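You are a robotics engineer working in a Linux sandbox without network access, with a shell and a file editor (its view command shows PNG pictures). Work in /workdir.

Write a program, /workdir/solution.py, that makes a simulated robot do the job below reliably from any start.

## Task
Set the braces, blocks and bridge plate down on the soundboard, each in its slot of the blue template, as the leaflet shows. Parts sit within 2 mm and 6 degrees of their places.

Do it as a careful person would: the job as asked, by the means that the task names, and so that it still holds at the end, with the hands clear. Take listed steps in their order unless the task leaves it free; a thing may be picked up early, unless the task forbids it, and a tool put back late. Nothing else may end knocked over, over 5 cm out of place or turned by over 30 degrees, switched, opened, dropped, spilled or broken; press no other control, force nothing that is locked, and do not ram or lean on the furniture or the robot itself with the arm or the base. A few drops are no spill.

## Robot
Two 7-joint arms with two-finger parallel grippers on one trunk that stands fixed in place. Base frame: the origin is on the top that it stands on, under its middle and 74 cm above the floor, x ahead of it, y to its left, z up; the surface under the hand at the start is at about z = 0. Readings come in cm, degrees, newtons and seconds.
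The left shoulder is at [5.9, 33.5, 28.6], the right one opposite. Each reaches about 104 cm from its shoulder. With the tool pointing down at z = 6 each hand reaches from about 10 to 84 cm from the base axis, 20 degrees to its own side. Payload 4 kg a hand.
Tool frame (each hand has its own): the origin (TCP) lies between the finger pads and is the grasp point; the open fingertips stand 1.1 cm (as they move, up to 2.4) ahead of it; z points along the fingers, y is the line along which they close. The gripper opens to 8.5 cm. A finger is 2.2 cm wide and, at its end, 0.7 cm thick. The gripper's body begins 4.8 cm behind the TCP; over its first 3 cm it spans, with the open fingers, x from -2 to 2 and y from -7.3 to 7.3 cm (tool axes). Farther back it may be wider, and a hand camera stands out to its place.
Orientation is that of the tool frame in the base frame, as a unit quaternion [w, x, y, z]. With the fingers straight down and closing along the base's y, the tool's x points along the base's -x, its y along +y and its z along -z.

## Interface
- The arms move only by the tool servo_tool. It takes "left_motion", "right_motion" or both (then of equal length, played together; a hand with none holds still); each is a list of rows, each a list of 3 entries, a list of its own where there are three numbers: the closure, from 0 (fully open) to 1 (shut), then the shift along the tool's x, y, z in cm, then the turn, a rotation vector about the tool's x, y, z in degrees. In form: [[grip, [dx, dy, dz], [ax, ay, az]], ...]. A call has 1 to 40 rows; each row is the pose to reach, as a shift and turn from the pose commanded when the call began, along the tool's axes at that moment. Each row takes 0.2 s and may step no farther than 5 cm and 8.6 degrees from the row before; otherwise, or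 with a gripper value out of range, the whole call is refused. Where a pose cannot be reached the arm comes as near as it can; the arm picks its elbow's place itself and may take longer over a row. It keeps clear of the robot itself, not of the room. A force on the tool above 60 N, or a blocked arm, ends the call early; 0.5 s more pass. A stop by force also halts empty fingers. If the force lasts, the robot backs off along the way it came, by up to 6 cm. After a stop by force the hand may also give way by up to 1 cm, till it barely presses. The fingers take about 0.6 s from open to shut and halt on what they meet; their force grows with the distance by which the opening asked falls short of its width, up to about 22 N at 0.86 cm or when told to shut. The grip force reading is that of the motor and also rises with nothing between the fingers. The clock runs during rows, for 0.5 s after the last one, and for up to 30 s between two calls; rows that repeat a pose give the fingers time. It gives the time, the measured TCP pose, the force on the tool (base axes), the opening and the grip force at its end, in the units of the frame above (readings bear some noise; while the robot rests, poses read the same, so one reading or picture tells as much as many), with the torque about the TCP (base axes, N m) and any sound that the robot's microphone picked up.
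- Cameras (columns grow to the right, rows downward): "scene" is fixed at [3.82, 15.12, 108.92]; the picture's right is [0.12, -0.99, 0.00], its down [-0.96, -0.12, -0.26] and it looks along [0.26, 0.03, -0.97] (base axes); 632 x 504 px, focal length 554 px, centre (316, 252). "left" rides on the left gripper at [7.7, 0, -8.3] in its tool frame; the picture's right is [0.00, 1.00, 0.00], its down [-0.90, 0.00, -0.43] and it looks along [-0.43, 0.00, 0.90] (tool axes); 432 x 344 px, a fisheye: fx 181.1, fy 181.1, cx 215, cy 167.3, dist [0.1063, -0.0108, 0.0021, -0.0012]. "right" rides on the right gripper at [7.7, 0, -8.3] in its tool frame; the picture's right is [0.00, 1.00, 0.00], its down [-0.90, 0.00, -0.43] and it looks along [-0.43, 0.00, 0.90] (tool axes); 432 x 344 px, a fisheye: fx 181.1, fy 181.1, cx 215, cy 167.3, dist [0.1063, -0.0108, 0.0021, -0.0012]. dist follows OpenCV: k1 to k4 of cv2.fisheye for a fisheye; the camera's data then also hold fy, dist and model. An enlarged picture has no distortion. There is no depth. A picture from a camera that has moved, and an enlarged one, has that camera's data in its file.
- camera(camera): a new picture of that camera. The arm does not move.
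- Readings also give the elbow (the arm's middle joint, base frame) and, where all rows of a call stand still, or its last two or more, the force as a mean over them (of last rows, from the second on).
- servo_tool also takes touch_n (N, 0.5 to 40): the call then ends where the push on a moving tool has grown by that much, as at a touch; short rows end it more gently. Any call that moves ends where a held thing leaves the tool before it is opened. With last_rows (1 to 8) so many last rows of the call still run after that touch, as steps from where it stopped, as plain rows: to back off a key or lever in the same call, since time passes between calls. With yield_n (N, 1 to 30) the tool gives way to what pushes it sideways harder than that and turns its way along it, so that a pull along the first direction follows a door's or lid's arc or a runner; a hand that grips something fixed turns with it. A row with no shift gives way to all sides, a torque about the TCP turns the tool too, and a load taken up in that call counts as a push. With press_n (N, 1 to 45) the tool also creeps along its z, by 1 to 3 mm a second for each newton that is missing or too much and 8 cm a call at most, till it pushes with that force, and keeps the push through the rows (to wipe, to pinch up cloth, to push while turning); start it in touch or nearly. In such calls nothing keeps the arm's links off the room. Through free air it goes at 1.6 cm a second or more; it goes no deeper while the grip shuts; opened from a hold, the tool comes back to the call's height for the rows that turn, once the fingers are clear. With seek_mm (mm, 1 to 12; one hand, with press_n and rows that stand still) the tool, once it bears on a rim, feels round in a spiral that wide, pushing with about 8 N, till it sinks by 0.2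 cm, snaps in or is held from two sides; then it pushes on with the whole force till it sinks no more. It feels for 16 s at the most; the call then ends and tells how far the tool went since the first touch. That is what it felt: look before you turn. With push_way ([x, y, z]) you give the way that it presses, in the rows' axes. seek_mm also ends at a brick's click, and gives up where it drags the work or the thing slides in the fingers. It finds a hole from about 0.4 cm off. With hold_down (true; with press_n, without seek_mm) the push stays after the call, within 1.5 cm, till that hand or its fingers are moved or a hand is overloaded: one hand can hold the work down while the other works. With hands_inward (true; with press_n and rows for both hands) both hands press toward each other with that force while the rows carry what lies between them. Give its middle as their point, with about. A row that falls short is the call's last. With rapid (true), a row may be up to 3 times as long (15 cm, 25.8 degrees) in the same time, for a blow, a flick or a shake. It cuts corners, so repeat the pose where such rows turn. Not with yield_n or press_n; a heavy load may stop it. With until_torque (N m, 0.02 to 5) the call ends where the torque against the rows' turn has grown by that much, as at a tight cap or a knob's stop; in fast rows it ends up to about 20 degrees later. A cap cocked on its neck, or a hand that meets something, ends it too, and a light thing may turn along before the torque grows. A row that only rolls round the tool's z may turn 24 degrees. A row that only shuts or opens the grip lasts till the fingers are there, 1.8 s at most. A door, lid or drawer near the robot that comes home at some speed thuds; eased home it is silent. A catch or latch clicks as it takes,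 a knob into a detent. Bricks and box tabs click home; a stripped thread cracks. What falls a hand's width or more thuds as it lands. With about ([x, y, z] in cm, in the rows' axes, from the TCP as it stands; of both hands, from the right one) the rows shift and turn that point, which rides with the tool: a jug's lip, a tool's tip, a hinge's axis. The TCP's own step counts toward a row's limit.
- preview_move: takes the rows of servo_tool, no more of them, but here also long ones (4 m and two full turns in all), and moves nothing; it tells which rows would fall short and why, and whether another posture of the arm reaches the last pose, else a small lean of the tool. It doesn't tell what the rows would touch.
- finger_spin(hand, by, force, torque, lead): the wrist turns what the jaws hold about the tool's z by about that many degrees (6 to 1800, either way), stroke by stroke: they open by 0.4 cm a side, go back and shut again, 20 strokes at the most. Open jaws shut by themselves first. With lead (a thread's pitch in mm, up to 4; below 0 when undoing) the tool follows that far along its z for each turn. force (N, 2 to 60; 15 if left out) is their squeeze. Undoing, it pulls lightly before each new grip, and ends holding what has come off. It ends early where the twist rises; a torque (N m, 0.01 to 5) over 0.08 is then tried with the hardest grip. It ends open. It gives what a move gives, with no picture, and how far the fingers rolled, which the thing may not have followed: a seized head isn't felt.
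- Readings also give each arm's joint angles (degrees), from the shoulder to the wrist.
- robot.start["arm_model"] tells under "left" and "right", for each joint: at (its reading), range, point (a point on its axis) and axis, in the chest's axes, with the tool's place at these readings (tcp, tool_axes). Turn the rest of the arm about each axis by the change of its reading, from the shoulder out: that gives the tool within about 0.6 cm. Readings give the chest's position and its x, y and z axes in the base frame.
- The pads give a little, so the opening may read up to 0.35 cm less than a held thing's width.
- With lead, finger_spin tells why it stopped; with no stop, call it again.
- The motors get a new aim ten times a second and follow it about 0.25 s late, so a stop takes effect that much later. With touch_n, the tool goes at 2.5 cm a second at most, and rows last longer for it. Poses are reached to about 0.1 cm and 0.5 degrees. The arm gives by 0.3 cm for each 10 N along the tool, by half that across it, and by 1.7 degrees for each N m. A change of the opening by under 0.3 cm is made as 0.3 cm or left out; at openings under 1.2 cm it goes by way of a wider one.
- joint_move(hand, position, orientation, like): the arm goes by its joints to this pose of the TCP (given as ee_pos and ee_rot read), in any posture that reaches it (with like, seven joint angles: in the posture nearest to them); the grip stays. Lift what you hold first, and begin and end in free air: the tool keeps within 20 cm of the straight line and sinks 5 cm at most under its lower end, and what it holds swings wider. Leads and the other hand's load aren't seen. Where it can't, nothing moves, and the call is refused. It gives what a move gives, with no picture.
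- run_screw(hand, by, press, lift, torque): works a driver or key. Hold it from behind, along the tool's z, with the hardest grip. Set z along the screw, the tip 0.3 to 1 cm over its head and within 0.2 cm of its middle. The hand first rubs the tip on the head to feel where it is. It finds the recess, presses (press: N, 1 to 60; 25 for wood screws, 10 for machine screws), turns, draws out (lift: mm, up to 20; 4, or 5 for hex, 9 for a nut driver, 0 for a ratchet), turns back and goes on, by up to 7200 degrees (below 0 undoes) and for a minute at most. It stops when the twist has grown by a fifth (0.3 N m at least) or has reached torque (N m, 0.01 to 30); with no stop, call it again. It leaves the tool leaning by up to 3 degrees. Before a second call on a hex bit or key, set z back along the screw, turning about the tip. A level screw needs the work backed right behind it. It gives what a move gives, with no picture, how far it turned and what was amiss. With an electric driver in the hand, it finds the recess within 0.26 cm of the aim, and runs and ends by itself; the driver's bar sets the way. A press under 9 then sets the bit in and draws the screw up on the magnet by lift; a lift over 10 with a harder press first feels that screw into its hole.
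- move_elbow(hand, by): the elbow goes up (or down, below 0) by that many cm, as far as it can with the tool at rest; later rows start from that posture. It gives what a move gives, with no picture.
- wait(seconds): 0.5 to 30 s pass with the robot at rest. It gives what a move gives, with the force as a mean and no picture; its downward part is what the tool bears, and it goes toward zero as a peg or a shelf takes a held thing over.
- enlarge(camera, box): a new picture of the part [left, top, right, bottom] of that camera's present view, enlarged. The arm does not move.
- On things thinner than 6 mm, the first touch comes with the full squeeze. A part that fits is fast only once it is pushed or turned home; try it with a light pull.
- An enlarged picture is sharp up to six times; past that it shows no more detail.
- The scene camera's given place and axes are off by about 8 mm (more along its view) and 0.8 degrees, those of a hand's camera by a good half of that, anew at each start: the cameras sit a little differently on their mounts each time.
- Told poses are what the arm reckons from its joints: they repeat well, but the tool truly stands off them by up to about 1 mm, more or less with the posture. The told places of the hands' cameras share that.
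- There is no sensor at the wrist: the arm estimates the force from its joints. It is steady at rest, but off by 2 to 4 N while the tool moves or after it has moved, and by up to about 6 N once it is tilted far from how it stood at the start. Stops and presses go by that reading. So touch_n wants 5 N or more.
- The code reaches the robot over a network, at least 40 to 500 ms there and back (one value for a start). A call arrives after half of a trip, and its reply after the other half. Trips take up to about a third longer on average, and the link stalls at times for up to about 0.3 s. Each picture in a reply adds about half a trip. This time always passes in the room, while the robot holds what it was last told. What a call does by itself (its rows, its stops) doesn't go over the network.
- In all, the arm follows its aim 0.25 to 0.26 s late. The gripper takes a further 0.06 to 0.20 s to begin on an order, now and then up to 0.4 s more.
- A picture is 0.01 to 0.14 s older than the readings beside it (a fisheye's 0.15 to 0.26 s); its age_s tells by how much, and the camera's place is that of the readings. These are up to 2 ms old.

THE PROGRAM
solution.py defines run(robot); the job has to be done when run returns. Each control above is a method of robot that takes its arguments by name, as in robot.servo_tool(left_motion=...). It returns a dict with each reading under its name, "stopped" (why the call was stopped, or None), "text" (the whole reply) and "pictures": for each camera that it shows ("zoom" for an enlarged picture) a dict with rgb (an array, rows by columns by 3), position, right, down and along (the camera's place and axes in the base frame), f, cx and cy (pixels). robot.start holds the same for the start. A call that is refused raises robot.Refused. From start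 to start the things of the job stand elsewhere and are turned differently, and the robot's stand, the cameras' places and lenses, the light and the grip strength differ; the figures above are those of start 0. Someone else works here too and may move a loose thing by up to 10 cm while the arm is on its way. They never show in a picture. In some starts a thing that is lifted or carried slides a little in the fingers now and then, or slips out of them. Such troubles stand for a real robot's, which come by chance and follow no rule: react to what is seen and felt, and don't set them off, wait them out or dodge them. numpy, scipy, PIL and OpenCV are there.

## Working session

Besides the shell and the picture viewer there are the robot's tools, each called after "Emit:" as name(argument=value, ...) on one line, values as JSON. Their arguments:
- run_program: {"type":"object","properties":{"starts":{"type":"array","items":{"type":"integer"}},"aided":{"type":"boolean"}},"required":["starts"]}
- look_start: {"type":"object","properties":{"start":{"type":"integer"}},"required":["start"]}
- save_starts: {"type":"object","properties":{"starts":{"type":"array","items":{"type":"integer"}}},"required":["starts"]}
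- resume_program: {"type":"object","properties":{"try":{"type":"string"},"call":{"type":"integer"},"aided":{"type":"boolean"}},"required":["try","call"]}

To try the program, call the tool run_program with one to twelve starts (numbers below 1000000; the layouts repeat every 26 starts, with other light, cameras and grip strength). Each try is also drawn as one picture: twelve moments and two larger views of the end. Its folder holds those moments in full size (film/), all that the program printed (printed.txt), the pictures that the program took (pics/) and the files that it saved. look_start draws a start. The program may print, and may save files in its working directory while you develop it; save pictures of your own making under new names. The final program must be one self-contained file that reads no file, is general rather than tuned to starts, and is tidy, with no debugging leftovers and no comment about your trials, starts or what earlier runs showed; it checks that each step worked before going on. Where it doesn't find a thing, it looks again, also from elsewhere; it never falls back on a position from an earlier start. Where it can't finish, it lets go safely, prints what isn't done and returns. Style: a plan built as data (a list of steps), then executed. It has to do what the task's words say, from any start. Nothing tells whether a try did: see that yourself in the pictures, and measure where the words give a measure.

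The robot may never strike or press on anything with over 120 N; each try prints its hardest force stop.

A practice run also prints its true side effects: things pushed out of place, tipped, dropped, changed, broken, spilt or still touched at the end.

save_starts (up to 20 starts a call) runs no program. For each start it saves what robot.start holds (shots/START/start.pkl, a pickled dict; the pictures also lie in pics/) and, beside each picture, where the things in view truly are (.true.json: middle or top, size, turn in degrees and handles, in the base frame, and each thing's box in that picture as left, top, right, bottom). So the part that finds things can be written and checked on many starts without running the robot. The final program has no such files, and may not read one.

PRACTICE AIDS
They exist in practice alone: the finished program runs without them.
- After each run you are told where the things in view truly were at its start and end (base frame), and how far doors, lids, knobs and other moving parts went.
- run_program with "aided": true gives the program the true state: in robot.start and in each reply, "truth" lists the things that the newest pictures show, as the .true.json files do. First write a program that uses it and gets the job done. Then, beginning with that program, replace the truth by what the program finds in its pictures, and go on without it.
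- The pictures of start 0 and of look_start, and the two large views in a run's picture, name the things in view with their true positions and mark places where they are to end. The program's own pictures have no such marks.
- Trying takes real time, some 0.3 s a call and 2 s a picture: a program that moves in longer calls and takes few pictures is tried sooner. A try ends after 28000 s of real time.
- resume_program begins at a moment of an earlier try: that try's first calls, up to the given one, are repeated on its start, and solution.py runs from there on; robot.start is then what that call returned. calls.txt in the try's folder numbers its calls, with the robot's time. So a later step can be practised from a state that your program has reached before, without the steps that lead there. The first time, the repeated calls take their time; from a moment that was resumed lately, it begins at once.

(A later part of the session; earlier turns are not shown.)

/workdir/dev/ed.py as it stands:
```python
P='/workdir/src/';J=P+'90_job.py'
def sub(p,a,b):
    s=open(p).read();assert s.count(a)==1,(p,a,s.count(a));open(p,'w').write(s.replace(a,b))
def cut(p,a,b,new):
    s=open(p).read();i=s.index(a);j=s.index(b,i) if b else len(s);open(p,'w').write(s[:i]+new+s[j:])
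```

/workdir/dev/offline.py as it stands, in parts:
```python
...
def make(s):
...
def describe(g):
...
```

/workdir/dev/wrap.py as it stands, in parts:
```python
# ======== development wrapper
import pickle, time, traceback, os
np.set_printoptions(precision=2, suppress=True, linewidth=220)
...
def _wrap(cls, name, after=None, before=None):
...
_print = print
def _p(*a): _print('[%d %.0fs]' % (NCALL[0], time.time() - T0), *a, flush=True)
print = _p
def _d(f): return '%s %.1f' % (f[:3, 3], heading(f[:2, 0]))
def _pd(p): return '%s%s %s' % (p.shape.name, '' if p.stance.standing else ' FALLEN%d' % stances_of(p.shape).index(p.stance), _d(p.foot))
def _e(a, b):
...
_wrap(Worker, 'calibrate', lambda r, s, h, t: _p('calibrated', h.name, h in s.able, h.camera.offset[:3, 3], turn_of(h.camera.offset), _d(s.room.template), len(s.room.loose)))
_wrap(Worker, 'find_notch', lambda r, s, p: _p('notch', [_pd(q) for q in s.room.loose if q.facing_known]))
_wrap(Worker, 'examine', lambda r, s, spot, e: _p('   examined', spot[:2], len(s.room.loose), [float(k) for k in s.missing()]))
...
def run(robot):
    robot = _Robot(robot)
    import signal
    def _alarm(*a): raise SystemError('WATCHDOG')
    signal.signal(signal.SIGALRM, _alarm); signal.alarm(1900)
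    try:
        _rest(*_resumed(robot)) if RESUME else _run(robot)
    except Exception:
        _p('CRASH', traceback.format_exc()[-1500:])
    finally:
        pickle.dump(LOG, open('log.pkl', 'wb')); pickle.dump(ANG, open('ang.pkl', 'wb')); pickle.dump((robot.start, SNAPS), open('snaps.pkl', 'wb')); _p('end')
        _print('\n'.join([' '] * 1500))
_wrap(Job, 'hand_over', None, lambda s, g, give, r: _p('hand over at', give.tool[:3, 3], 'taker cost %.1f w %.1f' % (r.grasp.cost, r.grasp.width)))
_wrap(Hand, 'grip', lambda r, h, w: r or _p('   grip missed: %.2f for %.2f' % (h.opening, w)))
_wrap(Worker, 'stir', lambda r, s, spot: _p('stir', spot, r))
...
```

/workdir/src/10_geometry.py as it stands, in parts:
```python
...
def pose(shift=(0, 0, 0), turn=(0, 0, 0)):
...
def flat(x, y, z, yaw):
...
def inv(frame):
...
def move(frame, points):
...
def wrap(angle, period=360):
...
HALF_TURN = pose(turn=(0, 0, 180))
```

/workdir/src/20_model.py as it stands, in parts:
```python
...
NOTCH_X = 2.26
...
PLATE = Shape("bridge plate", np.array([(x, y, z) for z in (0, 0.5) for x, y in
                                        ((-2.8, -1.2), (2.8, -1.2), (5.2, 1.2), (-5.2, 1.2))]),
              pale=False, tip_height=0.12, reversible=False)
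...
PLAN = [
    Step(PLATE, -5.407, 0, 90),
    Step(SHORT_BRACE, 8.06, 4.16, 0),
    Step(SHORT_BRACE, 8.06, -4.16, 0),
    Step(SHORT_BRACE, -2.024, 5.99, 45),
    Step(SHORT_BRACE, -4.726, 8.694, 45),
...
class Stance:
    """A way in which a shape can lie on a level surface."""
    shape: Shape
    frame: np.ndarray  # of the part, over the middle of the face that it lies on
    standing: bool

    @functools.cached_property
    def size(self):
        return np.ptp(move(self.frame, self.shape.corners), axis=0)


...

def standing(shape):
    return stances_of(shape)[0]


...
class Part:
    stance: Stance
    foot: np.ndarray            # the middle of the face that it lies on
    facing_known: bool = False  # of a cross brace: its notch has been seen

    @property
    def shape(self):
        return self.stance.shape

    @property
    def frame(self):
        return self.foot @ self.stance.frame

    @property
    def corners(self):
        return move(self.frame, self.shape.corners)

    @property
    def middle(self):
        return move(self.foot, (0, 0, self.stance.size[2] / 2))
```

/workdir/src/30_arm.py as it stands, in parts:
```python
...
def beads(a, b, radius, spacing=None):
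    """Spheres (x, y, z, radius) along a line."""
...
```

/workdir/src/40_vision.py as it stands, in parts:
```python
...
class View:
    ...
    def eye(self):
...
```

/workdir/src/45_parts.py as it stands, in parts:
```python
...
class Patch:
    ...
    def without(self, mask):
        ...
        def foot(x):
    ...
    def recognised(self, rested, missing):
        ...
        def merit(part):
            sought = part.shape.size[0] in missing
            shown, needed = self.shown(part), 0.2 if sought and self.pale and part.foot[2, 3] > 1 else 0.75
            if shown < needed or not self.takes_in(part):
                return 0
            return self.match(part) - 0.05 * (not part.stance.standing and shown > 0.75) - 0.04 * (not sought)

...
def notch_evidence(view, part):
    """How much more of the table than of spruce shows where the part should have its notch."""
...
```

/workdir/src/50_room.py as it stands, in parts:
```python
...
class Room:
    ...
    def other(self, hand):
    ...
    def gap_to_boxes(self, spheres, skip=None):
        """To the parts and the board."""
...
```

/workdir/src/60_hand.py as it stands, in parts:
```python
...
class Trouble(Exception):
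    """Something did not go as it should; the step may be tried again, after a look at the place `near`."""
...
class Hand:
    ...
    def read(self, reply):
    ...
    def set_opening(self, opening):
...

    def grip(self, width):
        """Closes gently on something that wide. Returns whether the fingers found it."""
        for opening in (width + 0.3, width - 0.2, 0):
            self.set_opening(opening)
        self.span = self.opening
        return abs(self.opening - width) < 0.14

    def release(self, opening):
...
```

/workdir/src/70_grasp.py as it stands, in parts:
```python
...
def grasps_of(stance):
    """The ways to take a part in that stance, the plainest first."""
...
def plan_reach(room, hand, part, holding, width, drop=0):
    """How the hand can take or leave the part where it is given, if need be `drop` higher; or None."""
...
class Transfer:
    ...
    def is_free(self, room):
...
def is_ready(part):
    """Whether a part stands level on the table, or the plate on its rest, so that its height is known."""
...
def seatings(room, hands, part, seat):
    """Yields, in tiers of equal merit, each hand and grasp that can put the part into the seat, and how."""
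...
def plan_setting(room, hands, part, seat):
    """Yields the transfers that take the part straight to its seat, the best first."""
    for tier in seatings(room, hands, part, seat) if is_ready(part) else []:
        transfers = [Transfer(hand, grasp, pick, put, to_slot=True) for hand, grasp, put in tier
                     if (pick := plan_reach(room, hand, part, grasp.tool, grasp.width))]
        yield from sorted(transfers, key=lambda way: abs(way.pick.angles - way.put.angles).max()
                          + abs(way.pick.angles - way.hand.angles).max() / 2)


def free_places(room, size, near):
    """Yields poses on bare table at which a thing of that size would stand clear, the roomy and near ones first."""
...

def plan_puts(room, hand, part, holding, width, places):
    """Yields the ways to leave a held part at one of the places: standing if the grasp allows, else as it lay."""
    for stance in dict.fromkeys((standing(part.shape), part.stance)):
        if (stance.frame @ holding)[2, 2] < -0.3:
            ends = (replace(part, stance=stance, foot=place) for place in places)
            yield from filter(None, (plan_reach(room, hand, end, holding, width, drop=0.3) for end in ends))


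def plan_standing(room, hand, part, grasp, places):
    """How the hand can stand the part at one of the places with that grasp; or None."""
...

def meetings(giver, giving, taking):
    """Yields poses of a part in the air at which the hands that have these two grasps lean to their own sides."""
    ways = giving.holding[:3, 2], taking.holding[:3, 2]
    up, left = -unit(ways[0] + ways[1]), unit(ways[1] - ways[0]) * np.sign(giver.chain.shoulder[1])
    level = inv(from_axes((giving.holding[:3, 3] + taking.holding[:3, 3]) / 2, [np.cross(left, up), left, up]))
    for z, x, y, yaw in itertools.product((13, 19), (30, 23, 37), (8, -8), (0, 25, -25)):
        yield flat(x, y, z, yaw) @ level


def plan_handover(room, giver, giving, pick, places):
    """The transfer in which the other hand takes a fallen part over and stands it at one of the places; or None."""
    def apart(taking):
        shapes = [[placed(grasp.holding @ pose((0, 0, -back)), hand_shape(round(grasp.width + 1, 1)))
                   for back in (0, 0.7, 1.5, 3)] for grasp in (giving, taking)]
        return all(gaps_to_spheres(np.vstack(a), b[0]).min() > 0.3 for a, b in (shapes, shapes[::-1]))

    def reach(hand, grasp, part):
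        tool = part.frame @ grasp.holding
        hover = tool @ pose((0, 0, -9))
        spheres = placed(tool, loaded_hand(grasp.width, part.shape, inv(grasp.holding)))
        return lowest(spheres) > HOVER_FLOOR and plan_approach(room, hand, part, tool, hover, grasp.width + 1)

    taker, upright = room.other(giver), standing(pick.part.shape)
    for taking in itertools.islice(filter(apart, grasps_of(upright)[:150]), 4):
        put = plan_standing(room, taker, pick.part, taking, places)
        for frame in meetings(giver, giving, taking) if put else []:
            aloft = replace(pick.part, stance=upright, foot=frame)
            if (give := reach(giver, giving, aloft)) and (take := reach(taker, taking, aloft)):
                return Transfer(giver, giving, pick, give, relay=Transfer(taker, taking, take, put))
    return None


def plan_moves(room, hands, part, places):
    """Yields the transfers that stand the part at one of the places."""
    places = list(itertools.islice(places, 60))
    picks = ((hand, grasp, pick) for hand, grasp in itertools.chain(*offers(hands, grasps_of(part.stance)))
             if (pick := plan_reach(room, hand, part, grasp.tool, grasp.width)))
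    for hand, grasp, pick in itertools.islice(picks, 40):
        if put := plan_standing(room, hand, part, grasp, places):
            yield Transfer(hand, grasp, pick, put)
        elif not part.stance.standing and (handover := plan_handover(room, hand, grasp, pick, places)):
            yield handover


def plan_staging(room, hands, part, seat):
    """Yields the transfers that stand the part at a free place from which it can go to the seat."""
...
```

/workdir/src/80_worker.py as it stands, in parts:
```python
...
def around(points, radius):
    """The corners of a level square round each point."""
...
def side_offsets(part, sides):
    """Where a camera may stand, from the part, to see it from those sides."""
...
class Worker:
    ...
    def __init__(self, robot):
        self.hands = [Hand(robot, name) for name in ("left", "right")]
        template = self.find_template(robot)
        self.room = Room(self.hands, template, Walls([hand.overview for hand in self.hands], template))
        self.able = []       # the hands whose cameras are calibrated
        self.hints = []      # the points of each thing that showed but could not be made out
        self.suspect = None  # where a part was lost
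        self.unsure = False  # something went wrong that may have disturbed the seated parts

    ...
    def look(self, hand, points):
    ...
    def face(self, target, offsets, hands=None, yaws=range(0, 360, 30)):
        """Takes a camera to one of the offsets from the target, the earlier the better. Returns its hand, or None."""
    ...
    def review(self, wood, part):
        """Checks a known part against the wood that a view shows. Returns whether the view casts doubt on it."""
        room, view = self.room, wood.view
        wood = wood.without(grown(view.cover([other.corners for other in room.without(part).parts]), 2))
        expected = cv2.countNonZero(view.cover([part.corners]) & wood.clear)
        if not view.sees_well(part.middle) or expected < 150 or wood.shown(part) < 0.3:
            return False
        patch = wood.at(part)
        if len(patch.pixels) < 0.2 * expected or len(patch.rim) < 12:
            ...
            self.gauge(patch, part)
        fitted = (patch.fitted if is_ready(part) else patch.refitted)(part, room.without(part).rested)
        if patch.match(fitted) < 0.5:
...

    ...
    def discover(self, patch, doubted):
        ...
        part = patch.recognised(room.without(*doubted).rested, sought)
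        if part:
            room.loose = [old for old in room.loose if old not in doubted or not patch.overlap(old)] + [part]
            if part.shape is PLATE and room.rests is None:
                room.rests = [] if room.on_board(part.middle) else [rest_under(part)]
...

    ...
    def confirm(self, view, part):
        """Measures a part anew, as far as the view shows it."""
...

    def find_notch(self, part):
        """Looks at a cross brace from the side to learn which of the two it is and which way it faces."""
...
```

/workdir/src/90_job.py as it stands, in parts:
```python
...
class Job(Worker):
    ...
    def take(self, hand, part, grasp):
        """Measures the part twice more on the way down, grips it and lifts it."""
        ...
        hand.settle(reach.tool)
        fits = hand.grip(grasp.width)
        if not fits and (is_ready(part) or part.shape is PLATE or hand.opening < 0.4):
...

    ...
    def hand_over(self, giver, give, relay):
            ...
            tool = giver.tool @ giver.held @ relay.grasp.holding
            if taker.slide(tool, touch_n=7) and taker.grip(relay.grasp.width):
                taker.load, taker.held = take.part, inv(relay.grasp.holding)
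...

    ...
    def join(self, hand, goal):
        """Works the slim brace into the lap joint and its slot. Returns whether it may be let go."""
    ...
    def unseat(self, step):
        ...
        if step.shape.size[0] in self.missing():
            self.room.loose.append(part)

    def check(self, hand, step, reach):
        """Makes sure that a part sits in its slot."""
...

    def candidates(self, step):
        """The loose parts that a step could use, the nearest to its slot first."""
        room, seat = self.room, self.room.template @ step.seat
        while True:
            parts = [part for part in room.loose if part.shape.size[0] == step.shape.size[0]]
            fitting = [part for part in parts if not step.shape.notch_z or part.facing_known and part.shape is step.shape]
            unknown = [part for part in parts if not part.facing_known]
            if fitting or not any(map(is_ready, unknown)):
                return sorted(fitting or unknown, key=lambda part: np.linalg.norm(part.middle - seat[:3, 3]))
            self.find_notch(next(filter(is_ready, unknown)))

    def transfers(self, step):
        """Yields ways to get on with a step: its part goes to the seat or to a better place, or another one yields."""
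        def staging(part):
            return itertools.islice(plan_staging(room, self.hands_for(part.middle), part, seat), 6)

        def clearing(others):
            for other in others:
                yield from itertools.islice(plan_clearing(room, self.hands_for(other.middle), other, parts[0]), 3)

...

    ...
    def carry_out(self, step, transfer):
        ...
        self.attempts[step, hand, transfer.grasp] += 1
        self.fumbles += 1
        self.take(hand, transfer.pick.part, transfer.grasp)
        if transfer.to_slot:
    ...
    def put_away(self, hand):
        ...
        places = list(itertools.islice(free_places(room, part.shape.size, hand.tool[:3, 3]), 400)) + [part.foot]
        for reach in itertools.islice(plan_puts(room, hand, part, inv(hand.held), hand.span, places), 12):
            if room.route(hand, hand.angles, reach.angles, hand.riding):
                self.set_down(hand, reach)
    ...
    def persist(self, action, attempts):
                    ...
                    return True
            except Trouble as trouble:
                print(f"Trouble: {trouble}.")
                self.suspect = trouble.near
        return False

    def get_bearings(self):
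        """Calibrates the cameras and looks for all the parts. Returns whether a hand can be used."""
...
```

```bash
cd /workdir; cat > /tmp/e1.py <<'EOF'
exec(open('/workdir/dev/ed.py').read())
import glob
F=lambda n:glob.glob(f'/workdir/src/{n}_*')[0]
cut(F(20),'''    standing: bool

    @functools''','''def standing(shape)''','''    falls: int         # quarter turns away from standing

    @property
    def standing(self):
        return not self.falls

    @property
    def righted(self):
        """The stance that is a quarter turn nearer to standing."""
        return stances_of(self.shape)[max(0, self.falls - 1)]

    @functools.cached_property
    def size(self):
        return np.ptp(move(self.frame, self.shape.corners), axis=0)


@functools.cache
def stances_of(shape):
    """Standing, on its side, and then a brace upside down or a block on its edge."""
    length, width, height = shape.size
    ways = [(pose(), 0), (pose((0, height / 2, width / 2), (90, 0, 0)), 1),
            (pose((0, 0, height), (180, 0, 0)), 2) if shape.pale else (pose((-height / 2, 0, length / 2), (0, 90, 0)), 1)]
    return [Stance(shape, *way) for way in ways[:1 if shape is PLATE else 3]]


''')
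sub(F(20),'''    facing_known: bool = False  # of a cross brace: its notch has been seen
''','''    facing_known: bool = False  # of a cross brace: its notch has been seen
    tumbled: bool = False       # of a brace: it may have turned over since it was last seen from the side

    @property
    def unclear(self):
        return self.tumbled or self.shape.notch_z > 0 and not self.facing_known
''')
sub(F(45),'''0.05 * (not part.stance.standing and shown > 0.75)''','''0.05 * part.stance.falls * (shown > 0.75)''')
sub(F(60),'''    def grip(self, width):
        """Closes gently on something that wide. Returns whether the fingers found it."""
        for opening in (width + 0.3, width - 0.2, 0):
            self.set_opening(opening)
        self.span = self.opening
        return abs(self.opening - width) < 0.14
''','''    def grip(self, part, width):
        """Closes gently on a part where it is that wide. Returns whether the fingers found it so."""
        for opening in (width + 0.3, width - 0.2, 0):
            self.set_opening(opening)
        self.span = self.opening
        maybe_slim = part.shape is WIDE_BRACE and not part.facing_known
        return -0.14 - 0.2 * maybe_slim < self.opening - width < 0.14
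''')
sub(J,'hand.grip(grasp.width)','hand.grip(part, grasp.width)')
sub(J,'taker.grip(relay.grasp.width)','taker.grip(take.part, relay.grasp.width)')
cut(F(70),'def plan_puts(','def meetings(','''def plan_puts(room, hand, part, stances, holding, width, places):
    """Yields the ways to leave a held part at one of the places, in those of the stances that the grasp allows."""
    for stance in stances:
        if (stance.frame @ holding)[2, 2] < -0.3:
            ends = (replace(part, stance=stance, foot=place) for place in places)
            yield from filter(None, (plan_reach(room, hand, end, holding, width, drop=0.3) for end in ends))


def plan_righting(room, hand, part, grasp, places):
    """How the hand can leave the part at one of the places with that grasp, standing or nearer to it; or None."""
    puts = plan_puts(room.without(part), hand, part, [part.stance.righted], grasp.holding, grasp.width, places)
    return next(puts, None)


''')
sub(F(70),'takes a fallen part over and stands it at one of the places','takes a fallen part over and rights it at one of the places')
sub(F(70),'''    taker, upright = room.other(giver), standing(pick.part.shape)
    for taking in itertools.islice(filter(apart, grasps_of(upright)[:150]), 4):
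        put = plan_standing(room, taker, pick.part, taking, places)
        for frame in meetings(giver, giving, taking) if put else []:
            aloft = replace(pick.part, stance=upright, foot=frame)
''','''    taker, part = room.other(giver), pick.part
    for taking in itertools.islice(filter(apart, grasps_of(part.stance.righted)[:150]), 4):
        put = plan_righting(room, taker, part, taking, places)
        for frame in meetings(giver, giving, taking) if put else []:
            aloft = replace(part, stance=standing(part.shape), foot=frame)
''')
sub(F(70),'put := plan_standing(','put := plan_righting(')
sub(F(70),'Yields the transfers that stand the part at one of the places.','Yields the transfers that take the part to one of the places, and right it if it has fallen.')
sub(F(70),'for tier in seatings(room, hands, part, seat) if is_ready(part) else []:','for tier in seatings(room, hands, part, seat) if is_ready(part) and not part.unclear else []:')
sub(J,'''        for reach in itertools.islice(plan_puts(room, hand, part, inv(hand.held), hand.span, places), 12):
''','''        puts = plan_puts(room, hand, part, stances_of(part.shape), inv(hand.held), hand.span, places)
        for reach in itertools.islice(puts, 12):
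''')
sub(F(80),'''        self.unsure = False  # something''','''        self.begun = False   # a part has been touched
        self.unsure = False  # something''')
sub(F(80),'''(patch.fitted if is_ready(part) else patch.refitted)(part, room.without(part).rested)''','''(patch.fitted if is_ready(part) and not part.tumbled else patch.refitted)(part, room.without(part).rested)''')
sub(F(80),'''        if part:
            room.loose =''','''        if part:
            part.tumbled = part.shape.pale and (self.begun or not is_ready(part))
            room.loose =''')
cut(F(80),'    def find_notch(',None,'''    def find_facing(self, part):
        """Looks at a brace from the side to see that it is upright, and of a cross brace which it is and how it faces."""
        mark = NOTCH_X if part.shape.notch_z else part.shape.size[0] / 2 - 0.5
        marks = move(part.frame, [(-mark, 0, 0.9), (mark, 0, 0.9)])
        offsets = [offset for offset in side_offsets(part, (1, -1)) if self.room.gap_to_boxes(
            np.vstack([beads(mark, part.middle + offset, 0.3, 0.3) for mark in marks]), skip=part) > 0]
        while part.unclear and (hand := self.face(part.middle, offsets)):
            view = self.look(hand, around(part.corners[:4], 2))
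            self.confirm(view, part)
            part.tumbled = False
            if part.shape.notch_z:
                options = [Part(standing(shape), part.foot @ turn)
                           for shape in (WIDE_BRACE, SLIM_BRACE) for turn in (pose(), HALF_TURN)]
                *_, second, best = sorted(options, key=lambda option: notch_evidence(view, option))
                if notch_evidence(view, best) > max(0.025, 1.5 * notch_evidence(view, second)):
                    part.stance, part.foot, part.facing_known = best.stance, best.foot, True
            offsets = [offset for offset in offsets if np.linalg.norm(part.middle + offset - view.eye[:3, 3]) > 4]
''')
cut(J,'    def candidates(','    def transfers(','''    def candidates(self, step):
        """The loose parts that a step could use, the nearest to its slot first."""
        def fitting():
            return [part for part in parts if part.shape is step.shape and not part.unclear]

        parts = sorted((part for part in self.room.loose if part.shape.size[0] == step.shape.size[0]),
                       key=lambda part: np.linalg.norm(part.middle - (self.room.template @ step.seat)[:3, 3]))
        for part in parts:
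            if part.unclear and is_ready(part) and part in self.room.loose and not fitting():
                self.find_facing(part)
        if usable := [part for part in fitting() or parts if part in self.room.loose
                      and (part.unclear or part.shape is step.shape)]:
            return usable
        for part in parts:
            part.facing_known, part.tumbled = False, True
        raise Trouble(f"none of the parts looks like the {step.shape.name}")

''')
sub(J,'''        self.fumbles += 1
''','''        self.fumbles, self.begun = self.fumbles + 1, True
''')
sub(J,'''            self.room.loose.append(part)

    def check''','''            self.room.loose.append(replace(part, tumbled=part.shape.pale))

    def check''')
sub(J,'''            except Trouble as trouble:
                print(f"Trouble: {trouble}.")
                self.suspect = trouble.near
''','''            except Trouble as trouble:
                print(f"Trouble: {trouble}.")
                self.suspect = trouble.near
            except Exception as error:  # a refused call or a fit that breaks down must not leave a part in the hand
                print(f"Trouble: {error!r}.")
''')
W='/workdir/dev/wrap.py'
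sub(W,"""_wrap(Worker, 'find_notch', lambda r, s, p: _p('notch', [_pd(q) for q in s.room.loose if q.facing_known]))""","""_wrap(Worker, 'find_facing', lambda r, s, p: _p('facing', _pd(p), 'UNCLEAR' if p.unclear else ''))""")
sub(W,"lambda r, h, w: r or","lambda r, h, p, w: r or")
sub(W,"""def _p(*a): _print('[%d %.0fs]' % (NCALL[0], time.time() - T0), *a, flush=True)
""","""def _p(*a):
    _print('[%d %.0fs]' % (NCALL[0], time.time() - T0), *a, flush=True)
    if sys.exc_info()[0] and a and str(a[0]).startswith('Trouble') and not issubclass(sys.exc_info()[0], Trouble): _print('CRASH', traceback.format_exc()[-1200:])
""")
sub(W,"import pickle, time, traceback, os","import pickle, time, traceback, os, sys")
sub(W,"raise SystemError('WATCHDOG')","raise KeyboardInterrupt('WATCHDOG')")
sub(W,"    except Exception:\n        _p('CRASH'","    except BaseException:\n        _p('CRASH'")
EOF
python3 /tmp/e1.py && sh dev/devbuild.sh dev/bench.py && V=1 RUNS="016 017 025 026" timeout 500 python3 dev/t_rec.py | cut -c1-260; cat dev/t_plan.py dev/offline.py dev/s.sh
```

```text
016_start0 {'ok': 97, 'miss': 6} 0.10 [] 
016_start3 {'ok': 85, 'wrong': 1, 'miss': 5} 0.14 [(67, 'short brace', 'F', [56.0, 37.0], 'short brace', np.float64(0.2))] 
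016_start4 {'ok': 49, 'wrong': 1, 'miss': 1} 0.15 [(341, 'bridge plate', '', [34.0, 50.0], 'tail block', np.float64(2.3))] 
017_start15 {'ok': 79, 'miss': 3} 0.15 [] 
017_start2 {'ok': 82, 'miss': 1} 0.17 [] 
017_start6 {'ok': 52, 'miss': 2} 0.12 [] 
017_start7 {'ok': 48, 'miss': 2, 'wrong': 2} 0.10 [(175, 'short brace', '', [45.0, -4.0], 'transverse bar', np.float64(23.5)), (178, 'short brace', '', [45.0, -4.0], 'transverse bar', np.float64(23.2))] 
017_start8 {'ok': 74, 'miss': 4} 0.09 [] 
017_start9 {'ok': 56, 'miss': 1} 0.13 [] 
025_start15 {'ok': 80, 'miss': 3} 0.13 [] 
025_start2 {'ok': 79, 'miss': 2} 0.16 [] 
025_start3 {'ok': 77, 'miss': 1} 0.17 [] 
025_start7 {'ok': 43} 0.10 [] 
026_start10 {'ok': 71, 'miss': 1} 0.14 [] 
026_start11 {'ok': 50, 'miss': 3} 0.11 [] 
026_start12 {'ok': 49} 0.13 [] 
026_start13 {'ok': 82} 0.10 [] 
026_start14 {'ok': 60, 'miss': 12} 0.11 [] 
026_start16 {'ok': 60, 'wrong': 5, 'miss': 1} 0.15 [(104, 'short brace', 'F', [35.0, -18.0], 'short brace', np.float64(28.2)), (108, 'short brace', 'F', [35.0, -18.0], 'short brace', np.float64(28.0)), (111, 'short brace', 'F', [35.0, -18.0], 'short brace', np
{'ok': 1273, 'miss': 48, 'wrong': 9}
exec(open('/workdir/dev/offline.py').read())
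for s in map(int,sys.argv[1:]):
    j=make(s);room=j.room;t0=time.time();out=[]
    for step in PLAN:
        t=time.time()
        if not j.candidates(step): room.seated[step]=Part(standing(step.shape),room.template@step.seat);continue
        for n in range(4):
            tr=next((tr for tr in j.transfers(step) if tr.is_free(room)),None)
            if tr is None: out.append(f'NONE {PLAN.index(step)} {step.shape.name} {time.time()-t:.0f}s');room.loose.remove(j.candidates(step)[0]);break
            room.loose.remove(tr.pick.part)
            if tr.to_slot:
                if tr.grasp.cost>4.5 or time.time()-t>8: out.append(f'{PLAN.index(step)} {tr.hand.name} {describe(tr.grasp)} {time.time()-t:.0f}s')
                break
            room.loose.append(tr.put.part);out.append(f'stage {PLAN.index(step)} {tr.pick.part.shape.name} {tr.hand.name} {describe(tr.grasp)} to {tr.put.part.foot[:2,3]}')
        room.seated[step]=Part(standing(step.shape),room.template@step.seat)
    print(s,'%.0fs'%(time.time()-t0),' | '.join(out),flush=True)
import pickle,sys,time,glob
sys.path.insert(0,'/workdir');sys.path.insert(0,'/workdir/dev')
exec(''.join(open(f).read() for f in sorted(glob.glob('/workdir/src/[0-9]*.py'))))
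np.set_printoptions(precision=1,suppress=True,linewidth=220)
TR=pickle.load(open('/workdir/dev/truth.pkl','rb'))
SH={s.shape.name:s.shape for s in PLAN}
class R: pass
def part_of(t):
    sh=SH[t['name']];return Part(standing(sh),flat(*t['centre'][:2],.8*(sh is PLATE),t['yaw']+(90 if sh in(TAIL_BLOCK,NECK_BLOCK,PLATE) and t['size'][0]<t['size'][1] else 0)),True)
def make(s):
    r=R();r.start=pickle.load(open(f'/workdir/shots/{s}/start.pkl','rb'))
    j=Job(r)
    for h in j.hands: h.angles=PARKING.copy();j.able.append(h)
    T=j.room.template
    c={2:(20.7,23.85),4:(35.7,28.85)}.get(s,(35.74,-1.23) if T[1,3]>-6 else (35.74,-11.23))
    j.room.template=flat(*c,1.85,-90);j.room.walls=Walls([h.overview for h in j.hands],j.room.template)
    j.room.loose=[part_of(t) for t in TR[s] if t['name'] in SH]
    j.room.rests=[shifted(p.frame,(0,0,-.8)) for p in j.room.loose if p.shape is PLATE]
    u=local(j.room.template,TABLE_GRID)
    j.room.bare=(u[...,0]<5)&(u[...,1]>-45)&(TABLE_GRID[...,0]>-5)&(j.room.walls.gaps(np.c_[TABLE_GRID.reshape(-1,3),np.zeros(TABLE_GRID.size//3)]).reshape(u.shape[:2])>0.6)
    return j
def describe(g):
    z=g.tool[:3,2];return f'cost{g.cost:.1f} lean({np.degrees(np.arcsin(z[0])):.0f},{np.degrees(np.arcsin(z[1])):.0f}) x{g.tool[0,3]+2.4*z[0]:.1f} w{g.width:.1f}'
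def snap(run,call):
    d=sorted(glob.glob(f'/workdir/runs/{run}*'))[0]
    first,snaps=pickle.load(open(d+'/snaps.pkl','rb'));sn=snaps[max(c for c in snaps if c<=call)]
    r=R();r.start=first;job=Job(r);room=job.room
    for h in job.hands:
        h.camera.offset,h.asked,h.aim=sn['hands'][h.name][:3];h.angles=PARKING.copy()
    room.template,room.rests,room.bare=sn['template'],sn['rests'],sn['bare']
    room.walls=Walls([h.overview for h in job.hands],room.template)
    job.able=[h for h in job.hands if h.name in sn['able']]
    room.loose=[Part(stances_of(SH[n])[k],foot,known) for n,f,k,foot,known in sn['loose']]
    room.seated={PLAN[k]:Part(standing(PLAN[k].shape),room.template@PLAN[k].seat) for k in sn['seated']}
    return job,PLAN[sn['step']]
# short log: dev/s.sh RUN [from] [to] [width]
awk -v a=${2:-0} -v b=${3:-99999} '{c=substr($1,2)+0} c>=a&&c<=b' /workdir/runs/$1/printed.txt | grep -v "again \[\|took\|the force on the tool changed\|template \[\|^ *$\|held \[\|insert True\|examined\|calibrated.*True\|\] take\|STEP\|seated? \[np.True_\]\|seated? \[np.True_, np.True_\]\|   near\|   gauge\|template None\|overview +*$\|notch \[" | sed 's/servo_tool//; s/STOP stopped in row//; s/; the commanded pose.*//; s/np\.//g; s/{.press_n.*hand)/SEEK/' | cut -c1-${4:-125}
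```

```bash
cd /workdir; cat > dev/t_flip.py <<'EOF'
exec(open('/workdir/dev/offline.py').read())
rng=np.random.default_rng(int(sys.argv[1]))
for s in map(int,sys.argv[2:]):
  for k in (1,7,10,11):
    j=make(s);room=j.room;step=PLAN[k]
    room.loose=[p for p in room.loose if p.shape.size[0]!=step.shape.size[0]]
    pl=list(itertools.islice(free_places(room,step.shape.size,np.array((30,20,0))),400));
    part=Part(stances_of(step.shape)[2],pl[rng.integers(len(pl))],True);room.loose.append(part);out=[]
    for n in range(4):
        t=time.time();tr=next((tr for tr in j.transfers(step) if tr.is_free(room)),None)
        if tr is None: out.append('NONE %.0fs'%(time.time()-t));break
        out.append('%s %s%s %.0fs'%(tr.hand.name[0],describe(tr.grasp),' -> '+describe(tr.relay.grasp) if tr.relay else '',time.time()-t))
        if tr.to_slot: break
        room.loose.remove(tr.pick.part);room.loose.append((tr.relay or tr).put.part)
    print(s,step.shape.name,part.foot[:2,3],' | '.join(out),flush=True)
EOF
timeout 500 python3 dev/t_flip.py 1 0 7 18 21
```

```text
0 short brace [26. 36.] l cost1.2 lean(-12,-0) x-0.4 w0.6 -> cost3.0 lean(0,-90) x0.0 w3.4 1s | l cost0.0 lean(0,-90) x0.0 w1.3 -> cost3.0 lean(0,0) x0.0 w3.4 1s | l cost0.0 lean(-0,0) x-0.0 w0.6 0s
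0 wide cross brace [11. 18.] l cost3.2 lean(32,-0) x0.6 w0.9 -> cost1.5 lean(-0,-90) x3.0 w1.5 2s | l cost0.0 lean(0,-90) x0.0 w1.5 -> cost1.5 lean(-0,0) x3.0 w0.9 2s | l cost0.0 lean(0,0) x0.0 w0.9 0s
0 short tone bar [23. 39.] l cost2.8 lean(-12,-0) x1.1 w0.6 -> cost0.8 lean(0,-90) x-1.5 w1.4 3s | l cost0.8 lean(0,-90) x1.5 w1.4 -> cost0.8 lean(0,0) x-1.5 w0.6 2s | l cost0.8 lean(-0,0) x1.5 w0.6 0s
0 transverse bar [ 5. 18.] r cost0.0 lean(0,-0) x0.0 w0.9 -> cost5.7 lean(-42,-48) x2.5 w1.7 3s | l cost0.0 lean(0,-90) x0.0 w1.7 -> cost2.7 lean(-12,0) x2.6 w0.9 3s | l cost0.0 lean(0,0) x0.0 w0.9 0s
7 short brace [26. 21.] l cost4.2 lean(-0,12) x-0.0 w3.4 -> cost0.0 lean(0,-90) x0.0 w1.3 1s | l cost0.0 lean(0,-90) x0.0 w1.3 -> cost3.0 lean(0,0) x0.0 w3.4 0s | l cost0.0 lean(-0,0) x-0.0 w0.6 0s
7 wide cross brace [29. 21.] l cost0.8 lean(0,-0) x-1.5 w0.9 -> cost1.5 lean(-0,-90) x3.0 w1.5 2s | l cost0.0 lean(0,-90) x0.0 w1.5 -> cost1.5 lean(-0,0) x3.0 w0.9 2s | l cost0.0 lean(0,0) x0.0 w0.9 0s
7 short tone bar [14. 15.] r cost0.8 lean(0,-0) x1.5 w0.6 -> cost5.0 lean(42,-48) x-1.0 w1.4 2s | l cost0.8 lean(0,-90) x1.5 w1.4 -> cost0.8 lean(0,0) x-1.5 w0.6 2s | l cost0.0 lean(-0,0) x-0.0 w0.6 0s
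7 transverse bar [ 5. 15.] l cost1.9 lean(12,-0) x-1.1 w0.9 -> cost0.8 lean(0,-90) x1.5 w1.7 2s | r cost0.0 lean(0,-90) x0.0 w1.7 -> cost2.7 lean(-12,0) x2.6 w0.9 1s | r cost0.0 lean(-0,0) x-0.0 w0.9 0s
18 short brace [23. 27.] l cost2.2 lean(22,-0) x0.6 w0.6 -> cost3.0 lean(0,-90) x0.0 w3.4 0s | l cost0.0 lean(0,-90) x0.0 w1.3 -> cost3.0 lean(0,0) x0.0 w3.4 1s | l cost0.0 lean(0,0) x0.0 w0.6 0s
18 wide cross brace [14. 18.] l cost3.0 lean(22,-0) x-0.9 w0.9 -> cost0.8 lean(-0,-90) x1.5 w1.5 2s | r cost0.0 lean(0,-90) x0.0 w1.5 -> cost1.5 lean(-0,0) x3.0 w0.9 2s | r cost0.0 lean(-0,0) x-0.0 w0.9 0s
18 short tone bar [14. 15.] l cost1.9 lean(12,-0) x-1.1 w0.6 -> cost0.8 lean(0,-90) x1.5 w1.4 2s | l cost0.8 lean(0,-90) x1.5 w1.4 -> cost0.8 lean(0,0) x-1.5 w0.6 2s | l cost0.0 lean(0,0) x0.0 w0.6 0s
18 transverse bar [44. 18.] l cost0.0 lean(0,-0) x0.0 w0.9 -> cost5.7 lean(-42,-48) x2.5 w1.7 2s | l cost0.0 lean(0,-90) x0.0 w1.7 -> cost2.7 lean(-12,0) x2.6 w0.9 2s | l cost0.0 lean(-0,0) x-0.0 w0.9 0s
21 short brace [17. 18.] r cost0.0 lean(0,-0) x0.0 w0.6 -> cost3.0 lean(0,-90) x0.0 w3.4 0s | l cost0.0 lean(-0,-90) x-0.0 w1.3 -> cost3.0 lean(0,0) x0.0 w3.4 0s | r cost0.0 lean(-0,0) x-0.0 w0.6 0s
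21 wide cross brace [ 8. 12.] l cost1.2 lean(-12,-0) x-0.4 w0.9 -> cost1.5 lean(0,-90) x-3.0 w1.5 2s | l cost0.0 lean(0,-90) x0.0 w1.5 -> cost1.5 lean(-0,0) x3.0 w0.9 2s | l cost0.0 lean(0,0) x0.0 w0.9 0s
21 short tone bar [20.  9.] l cost1.2 lean(12,-0) x0.4 w0.6 3s | NONE 2s
21 transverse bar [11. 18.] r cost0.0 lean(0,-0) x0.0 w0.9 -> cost5.7 lean(-42,-48) x2.5 w1.7 2s | l cost0.0 lean(0,-90) x0.0 w1.7 -> cost2.7 lean(-12,0) x2.6 w0.9 2s | l cost0.0 lean(0,0) x0.0 w0.9 0s
```

```bash
cd /workdir; grep -n "w=3.4\|for 3.40\|w 3.4" -B3 -A5 runs/032_start19/printed.txt | grep -v "again\|examined" | cut -c1-150 | head -90
```

```text
73-[167 118s]    template [0.1 0.3 0.7] mm [0.   0.   0.03] deg
75-[177 121s]    took w=1.28
76:[177 121s] hand over at [36.96  9.52 13.26] taker cost 3.0 w 3.4
77-[179 123s]     joint_move {'hand': 'left'} STOP stopped (left hand): the held thing left the tool; the commanded pose is now the measured 
78-[179 123s]    near [30.59  6.45 12.18]
79-[179 123s] Trouble: the short brace slipped out of the fingers.
80-[182 125s]    template [-0.5  0.6 -0.9] mm [ 0.   0.  -0.1] deg
81-[186 127s]    template [-0.2  0.1  0.5] mm [ 0.    0.   -0.02] deg
--
158-[358 237s]    template [-0.6 -0.1  1.2] mm [0.   0.   0.33] deg
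160:[364 239s]    grip missed: 0.00 for 3.40
161-[365 239s]    near [39.83  8.76  0.65]
162-[365 239s] Trouble: the fingers missed the short brace.
163-[366 239s] STEP 4 short brace 8
164-[371 242s]    template [ 0.8 -0.2  0.3] mm [0.  0.  0.1] deg
165-[371 242s]    discovered short brace [40.67  8.14  0.  ] -179.2 0.82
--
311-[626 396s]    template None
313:[635 400s]    took w=3.40
314-[635 400s] set down short brace [44. 12.  0.] 0.0
315-[640 410s]     servo_tool {'touch_n': 5} STOP stopped in row 10 (right hand): the force on the tool changed by as much as was asked; the
316-[644 412s] take short brace [44. 12.  0.] 0.0 right cost 0.0 lean [-0.  0.] x 0.0 open 2.0
317-[646 413s]    template None
--
364-[724 462s]    template [0.8 1.8 0.6] mm [0.   0.   0.01] deg
366-[731 465s]    took w=1.28
367:[731 465s] hand over at [37.    6.57 13.17] taker cost 3.0 w 3.4
368-[744 476s] set down short brace [17. -9.  0.] 0.0
369-[751 485s]     servo_tool {'touch_n': 5} STOP stopped in row 10 (left hand): the force on the tool changed by as much as was asked; the 
370-[755 487s] take short brace [17. -9.  0.] 0.0 left cost 0.0 lean [-0.  0.] x 0.0 open 2.0
371-[757 488s]    template None
--
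386-[789 506s]    template None
388-[798 510s]    took w=1.28
389:[798 510s] hand over at [37.    9.43 13.17] taker cost 3.0 w 3.4
390-[811 521s] set down short brace [41. 12.  0.] 0.0
391-[818 530s]     servo_tool {'touch_n': 5} STOP stopped in row 10 (right hand): the force on the tool changed by as much as was asked; the
392-[822 532s] take short brace [41. 12.  0.] 0.0 right cost 0.0 lean [-0.  0.] x 0.0 open 2.0
393-[824 533s]    template None
```

```bash
cd /workdir; cat > /tmp/t1.py <<'EOF'
exec(open('/workdir/dev/offline.py').read())
j=make(21);room=j.room;step=PLAN[10]
room.loose=[p for p in room.loose if p.shape.size[0]!=step.shape.size[0]]
print([(p.shape.name,p.middle) for p in room.loose]);print(room.template[:3,3], room.bare.sum())
seat=room.template@step.seat
for yaw in (0,60,120):
    part=Part(stances_of(step.shape)[2],flat(20,9,0,yaw),True);room.loose.append(part)
    others=room.without(part)
    onward = list(itertools.islice(itertools.chain.from_iterable(seatings(room, j.hands, part, seat)), 6))
    pl=list(itertools.islice(free_places(others, part.shape.size, (part.middle + seat[:3, 3]) / 2),60))
    print(len(onward),len(pl),pl[0][:2,3],pl[-1][:2,3], [ (tr.hand.name, tr.is_free(room)) for tr in itertools.islice(plan_staging(room,j.hands,part,seat),6)])
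    room.loose.remove(part)
EOF
timeout 300 python3 /tmp/t1.py
```

```text
[('wide cross brace', array([40.9, 36.9,  0.8])), ('slim cross brace', array([38.8, 31.9,  0.8])), ('transverse bar', array([44.2, 27.9,  0.8])), ('long tone bar', array([34.8, 51.2,  0.7])), ('short brace', array([17.7, 25.2,  0.7])), ('short brace', array([21. , 36.9,  0.7])), ('short brace', array([15.4, 14.2,  0.7])), ('short brace', array([38. , 22. ,  0.7])), ('short brace', array([22.1, 30.6,  0.7])), ('short brace', array([15.9, 30.8,  0.7])), ('neck block', array([31.7, 24. ,  2.5])), ('tail block', array([24.8, 45.4,  2.5])), ('bridge plate', array([38.6, 42.8,  1.1]))]
[35.7 -1.2  1.9] 3976
6 60 [17.  3.] [17.  3.] [('left', True), ('left', True), ('left', True), ('left', True), ('right', True), ('right', True)]
6 60 [17.  3.] [17.  3.] [('left', True), ('left', True), ('left', True), ('left', True), ('left', True), ('left', True)]
6 60 [17.  3.] [17.  3.] [('left', True), ('left', True), ('left', True), ('left', True), ('right', True), ('right', True)]
```

Emit:
run_program(starts=[17,18,19,21], aided=true)

```text
start 17: the program ran to its end; ended at 315 s after 150 calls; force stops 0; side effects: none; picture: runs/033_start17/film.png
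truly, at the start (base frame, cm): wide cross brace middle [38.2, 37.1, 0.8], turned 1.0 degrees; slim cross brace middle [37.2, 32.7, 0.8], turned -5.0 degrees; transverse bar middle [43.6, 27.2, 0.9], turned -2.0 degrees; long tone bar middle [42.1, 24.1, 0.7], turned 2.0 degrees; short tone bar middle [27.1, 47.0, 0.7], turned -12.0 degrees; short brace middle [5.7, 24.9, 0.7], turned -135.0 degrees; short brace middle [20.6, 39.9, 0.7], turned 70.0 degrees; short brace middle [25.2, 27.1, 0.7], turned 146.0 degrees; short brace middle [55.7, 29.8, 0.7], turned -77.0 degrees; short brace middle [29.5, 22.5, 0.7], turned 78.0 degrees; short brace middle [27.1, 40.1, 0.7], turned -12.0 degrees; neck block middle [9.8, 42.3, 2.5], turned -94.0 degrees; tail block middle [43.5, 20.0, 2.5], turned 68.0 degrees; bridge plate middle [39.7, 42.3, 1.1], turned -90.0 degrees; leaflet middle [62.5, 3.5, 13.3], turned -92.0 degrees; plate rest middle [39.7, 42.3, 0.4], turned -90.0 degrees
truly, at the end (base frame, cm): wide cross brace middle [38.2, 37.1, 0.8], turned 1.0 degrees; slim cross brace middle [44.1, 42.1, 1.4], turned -180.0 degrees; transverse bar middle [43.6, 28.7, 0.5], turned -2.0 degrees; long tone bar middle [42.1, 23.8, 0.3], turned 2.0 degrees; short tone bar middle [27.1, 47.0, 0.7], turned -12.0 degrees; short brace middle [5.7, 24.9, 0.7], turned -135.0 degrees; short brace middle [20.6, 39.9, 0.7], turned 70.0 degrees; short brace middle [25.2, 27.1, 0.7], turned 146.0 degrees; short brace middle [55.7, 29.8, 0.7], turned -77.0 degrees; short brace middle [29.5, 22.5, 0.7], turned 78.0 degrees; short brace middle [27.1, 40.1, 0.7], turned -12.0 degrees; neck block middle [9.8, 42.3, 2.5], turned -94.0 degrees; tail block middle [56.0, 36.1, 2.5],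 turned -90.0 degrees; bridge plate middle [40.7, 26.1, 0.3], turned -92.0 degrees

start 18: the program ran to its end; ended at 2707 s after 1547 calls; force stops 0; side effects: none; picture: runs/033_start18/film.png
truly, at the start (base frame, cm): wide cross brace middle [39.7, 27.0, 0.8], turned 0.0 degrees; slim cross brace middle [31.1, 37.1, 0.8], turned -175.0 degrees; transverse bar middle [42.9, 14.9, 0.9], turned -159.0 degrees; long tone bar middle [34.0, 21.8, 0.7], turned -170.0 degrees; short tone bar middle [18.7, 13.9, 0.7], turned 156.0 degrees; short brace middle [51.0, 7.7, 0.7], turned -33.0 degrees; short brace middle [49.4, 39.8, 0.7], turned 135.0 degrees; short brace middle [30.3, 15.0, 0.7], turned 151.0 degrees; short brace middle [55.0, 31.0, 0.7], turned -98.0 degrees; short brace middle [19.1, 27.1, 0.7], turned -75.0 degrees; short brace middle [27.4, 11.1, 0.7], turned 2.0 degrees; neck block middle [12.4, 25.7, 2.5], turned 70.0 degrees; tail block middle [28.2, 30.3, 2.5], turned 97.0 degrees; bridge plate middle [39.3, 31.4, 1.1], turned -77.0 degrees; leaflet middle [64.1, 2.3, 13.3], turned -90.0 degrees
truly, at the end (base frame, cm): wide cross brace middle [34.1, -9.6, 2.2], turned -45.0 degrees; slim cross brace middle [37.3, -9.7, 2.2], turned -135.0 degrees; transverse bar middle [35.7, -22.1, 2.3], turned 180.0 degrees; long tone bar middle [36.2, -1.5, 2.2], turned 11.0 degrees; short tone bar middle [34.4, 1.3, 2.2], turned -168.0 degrees; short brace middle [44.4, -6.5, 2.1], turned -45.0 degrees; short brace middle [41.7, -9.2, 2.1], turned -45.0 degrees; short brace middle [29.8, -9.2, 2.1], turned 45.0 degrees; short brace middle [27.0, -6.5, 2.1], turned -135.0 degrees; short brace middle [31.5, -19.2, 2.1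], turned -90.0 degrees; short brace middle [39.9, -19.2, 2.1], turned -90.0 degrees; neck block middle [35.7, -25.3, 4.0], turned -90.0 degrees; tail block middle [35.7, 4.6, 4.0], turned -90.0 degrees; bridge plate middle [35.7, -5.8, 1.7], turned -90.0 degrees

start 19: the program ran to its end; ended at 472 s after 315 calls; force stops 0; side effects: none; picture: runs/033_start19/film.png
truly, at the start (base frame, cm): wide cross brace middle [36.8, 26.6, 0.8], turned -1.0 degrees; slim cross brace middle [39.4, 22.6, 0.8], turned 3.0 degrees; transverse bar middle [43.9, 19.3, 0.9], turned 0.0 degrees; long tone bar middle [44.3, 15.2, 0.7], turned -2.0 degrees; short tone bar middle [27.7, 35.7, 0.7], turned -26.0 degrees; short brace middle [21.8, 22.6, 0.7], turned -57.0 degrees; short brace middle [26.6, 17.6, 0.7], turned -17.0 degrees; short brace middle [53.0, 37.3, 0.7], turned -134.0 degrees; short brace middle [40.2, 38.2, 0.7], turned -66.0 degrees; short brace middle [17.4, 8.0, 0.7], turned 53.0 degrees; short brace middle [40.1, 8.6, 0.7], turned -167.0 degrees; neck block middle [22.6, 30.2, 2.5], turned 91.0 degrees; tail block middle [15.9, 28.9, 2.5], turned 0.0 degrees; bridge plate middle [43.0, 32.3, 1.1], turned -78.0 degrees; plate rest middle [43.0, 32.3, 0.4], turned -78.0 degrees; leaflet middle [63.1, -1.6, 13.3], turned -90.0 degrees
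truly, at the end (base frame, cm): wide cross brace middle [36.6, 25.3, 0.5], turned -4.0 degrees; slim cross brace middle [39.4, 22.6, 0.8], turned 3.0 degrees; transverse bar middle [43.9, 19.3, 0.9], turned 0.0 degrees; long tone bar middle [44.3, 15.2, 0.7], turned -2.0 degrees; short tone bar middle [27.7, 35.7, 0.7], turned -26.0 degrees; short brace middle [21.8, 22.6, 0.7], turned -57.0 degrees; short brace middle [26.6, 17.6, 0.7], turned -17.0 degrees; short brace middle [53.0, 37.3, 0.7], turned -134.0 degrees; short brace middle [40.2, 38.2, 0.7], turned -66.0 degrees; short brace middle [17.4, 8.0, 0.7], turned 53.0 degrees; short brace middle [40.1, 8.6, 0.7], turned -167.0 degrees; neck block middle [22.6, 30.2, 2.5], turned 91.0 degrees; tail block middle [15.9, 28.9, 2.5], turned 0.0 degrees; bridge plate middle [50.4, 29.3, 0.3], turned 65.0 degrees

start 21: the program ran to its end; ended at 3935 s after 2186 calls; force stops 2, the hardest at 60 N; side effects: none; picture: runs/033_start21/film.png
truly, at the start (base frame, cm): wide cross brace middle [40.9, 36.9, 0.8], turned 3.0 degrees; slim cross brace middle [38.8, 31.9, 0.8], turned -1.0 degrees; transverse bar middle [44.2, 27.9, 0.9], turned -4.0 degrees; long tone bar middle [34.8, 51.2, 0.7], turned 11.0 degrees; short tone bar middle [57.2, 44.7, 0.7], turned 170.0 degrees; short brace middle [17.7, 25.2, 0.7], turned -71.0 degrees; short brace middle [21.0, 36.9, 0.7], turned -17.0 degrees; short brace middle [15.4, 14.2, 0.7], turned 158.0 degrees; short brace middle [38.0, 22.0, 0.7], turned 60.0 degrees; short brace middle [22.1, 30.6, 0.7], turned 155.0 degrees; short brace middle [15.9, 30.8, 0.7], turned -144.0 degrees; neck block middle [31.7, 24.0, 2.5], turned -22.0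 degrees; tail block middle [24.8, 45.4, 2.5], turned 12.0 degrees; bridge plate middle [38.6, 42.8, 1.1], turned -93.0 degrees; leaflet middle [63.9, 12.6, 13.3], turned -91.0 degrees; plate rest middle [38.6, 42.8, 0.4], turned -93.0 degrees
truly, at the end (base frame, cm): wide cross brace middle [34.1, 0.5, 2.2], turned -45.0 degrees; slim cross brace middle [40.6, 13.0, 2.6], turned -80.0 degrees; transverse bar middle [44.2, 27.9, 0.9], turned -4.0 degrees; long tone bar middle [34.8, 51.2, 0.7], turned 11.0 degrees; short tone bar middle [57.2, 44.7, 0.7], turned 170.0 degrees; short brace middle [31.5, -9.3, 2.1], turned -90.0 degrees; short brace middle [44.4, 3.5, 2.1], turned -45.0 degrees; short brace middle [29.7, 0.8, 2.1], turned -135.0 degrees; short brace middle [39.9, -9.3, 2.1], turned 90.0 degrees; short brace middle [27.0, 3.5, 2.1], turned 45.0 degrees; short brace middle [41.7, 0.8, 2.1], turned -45.0 degrees; neck block middle [31.7, 24.0, 2.5], turned -22.0 degrees; tail block middle [24.8, 45.4, 2.5], turned 12.0 degrees; bridge plate middle [35.7, 4.2, 1.7], turned -90.0 degrees
```

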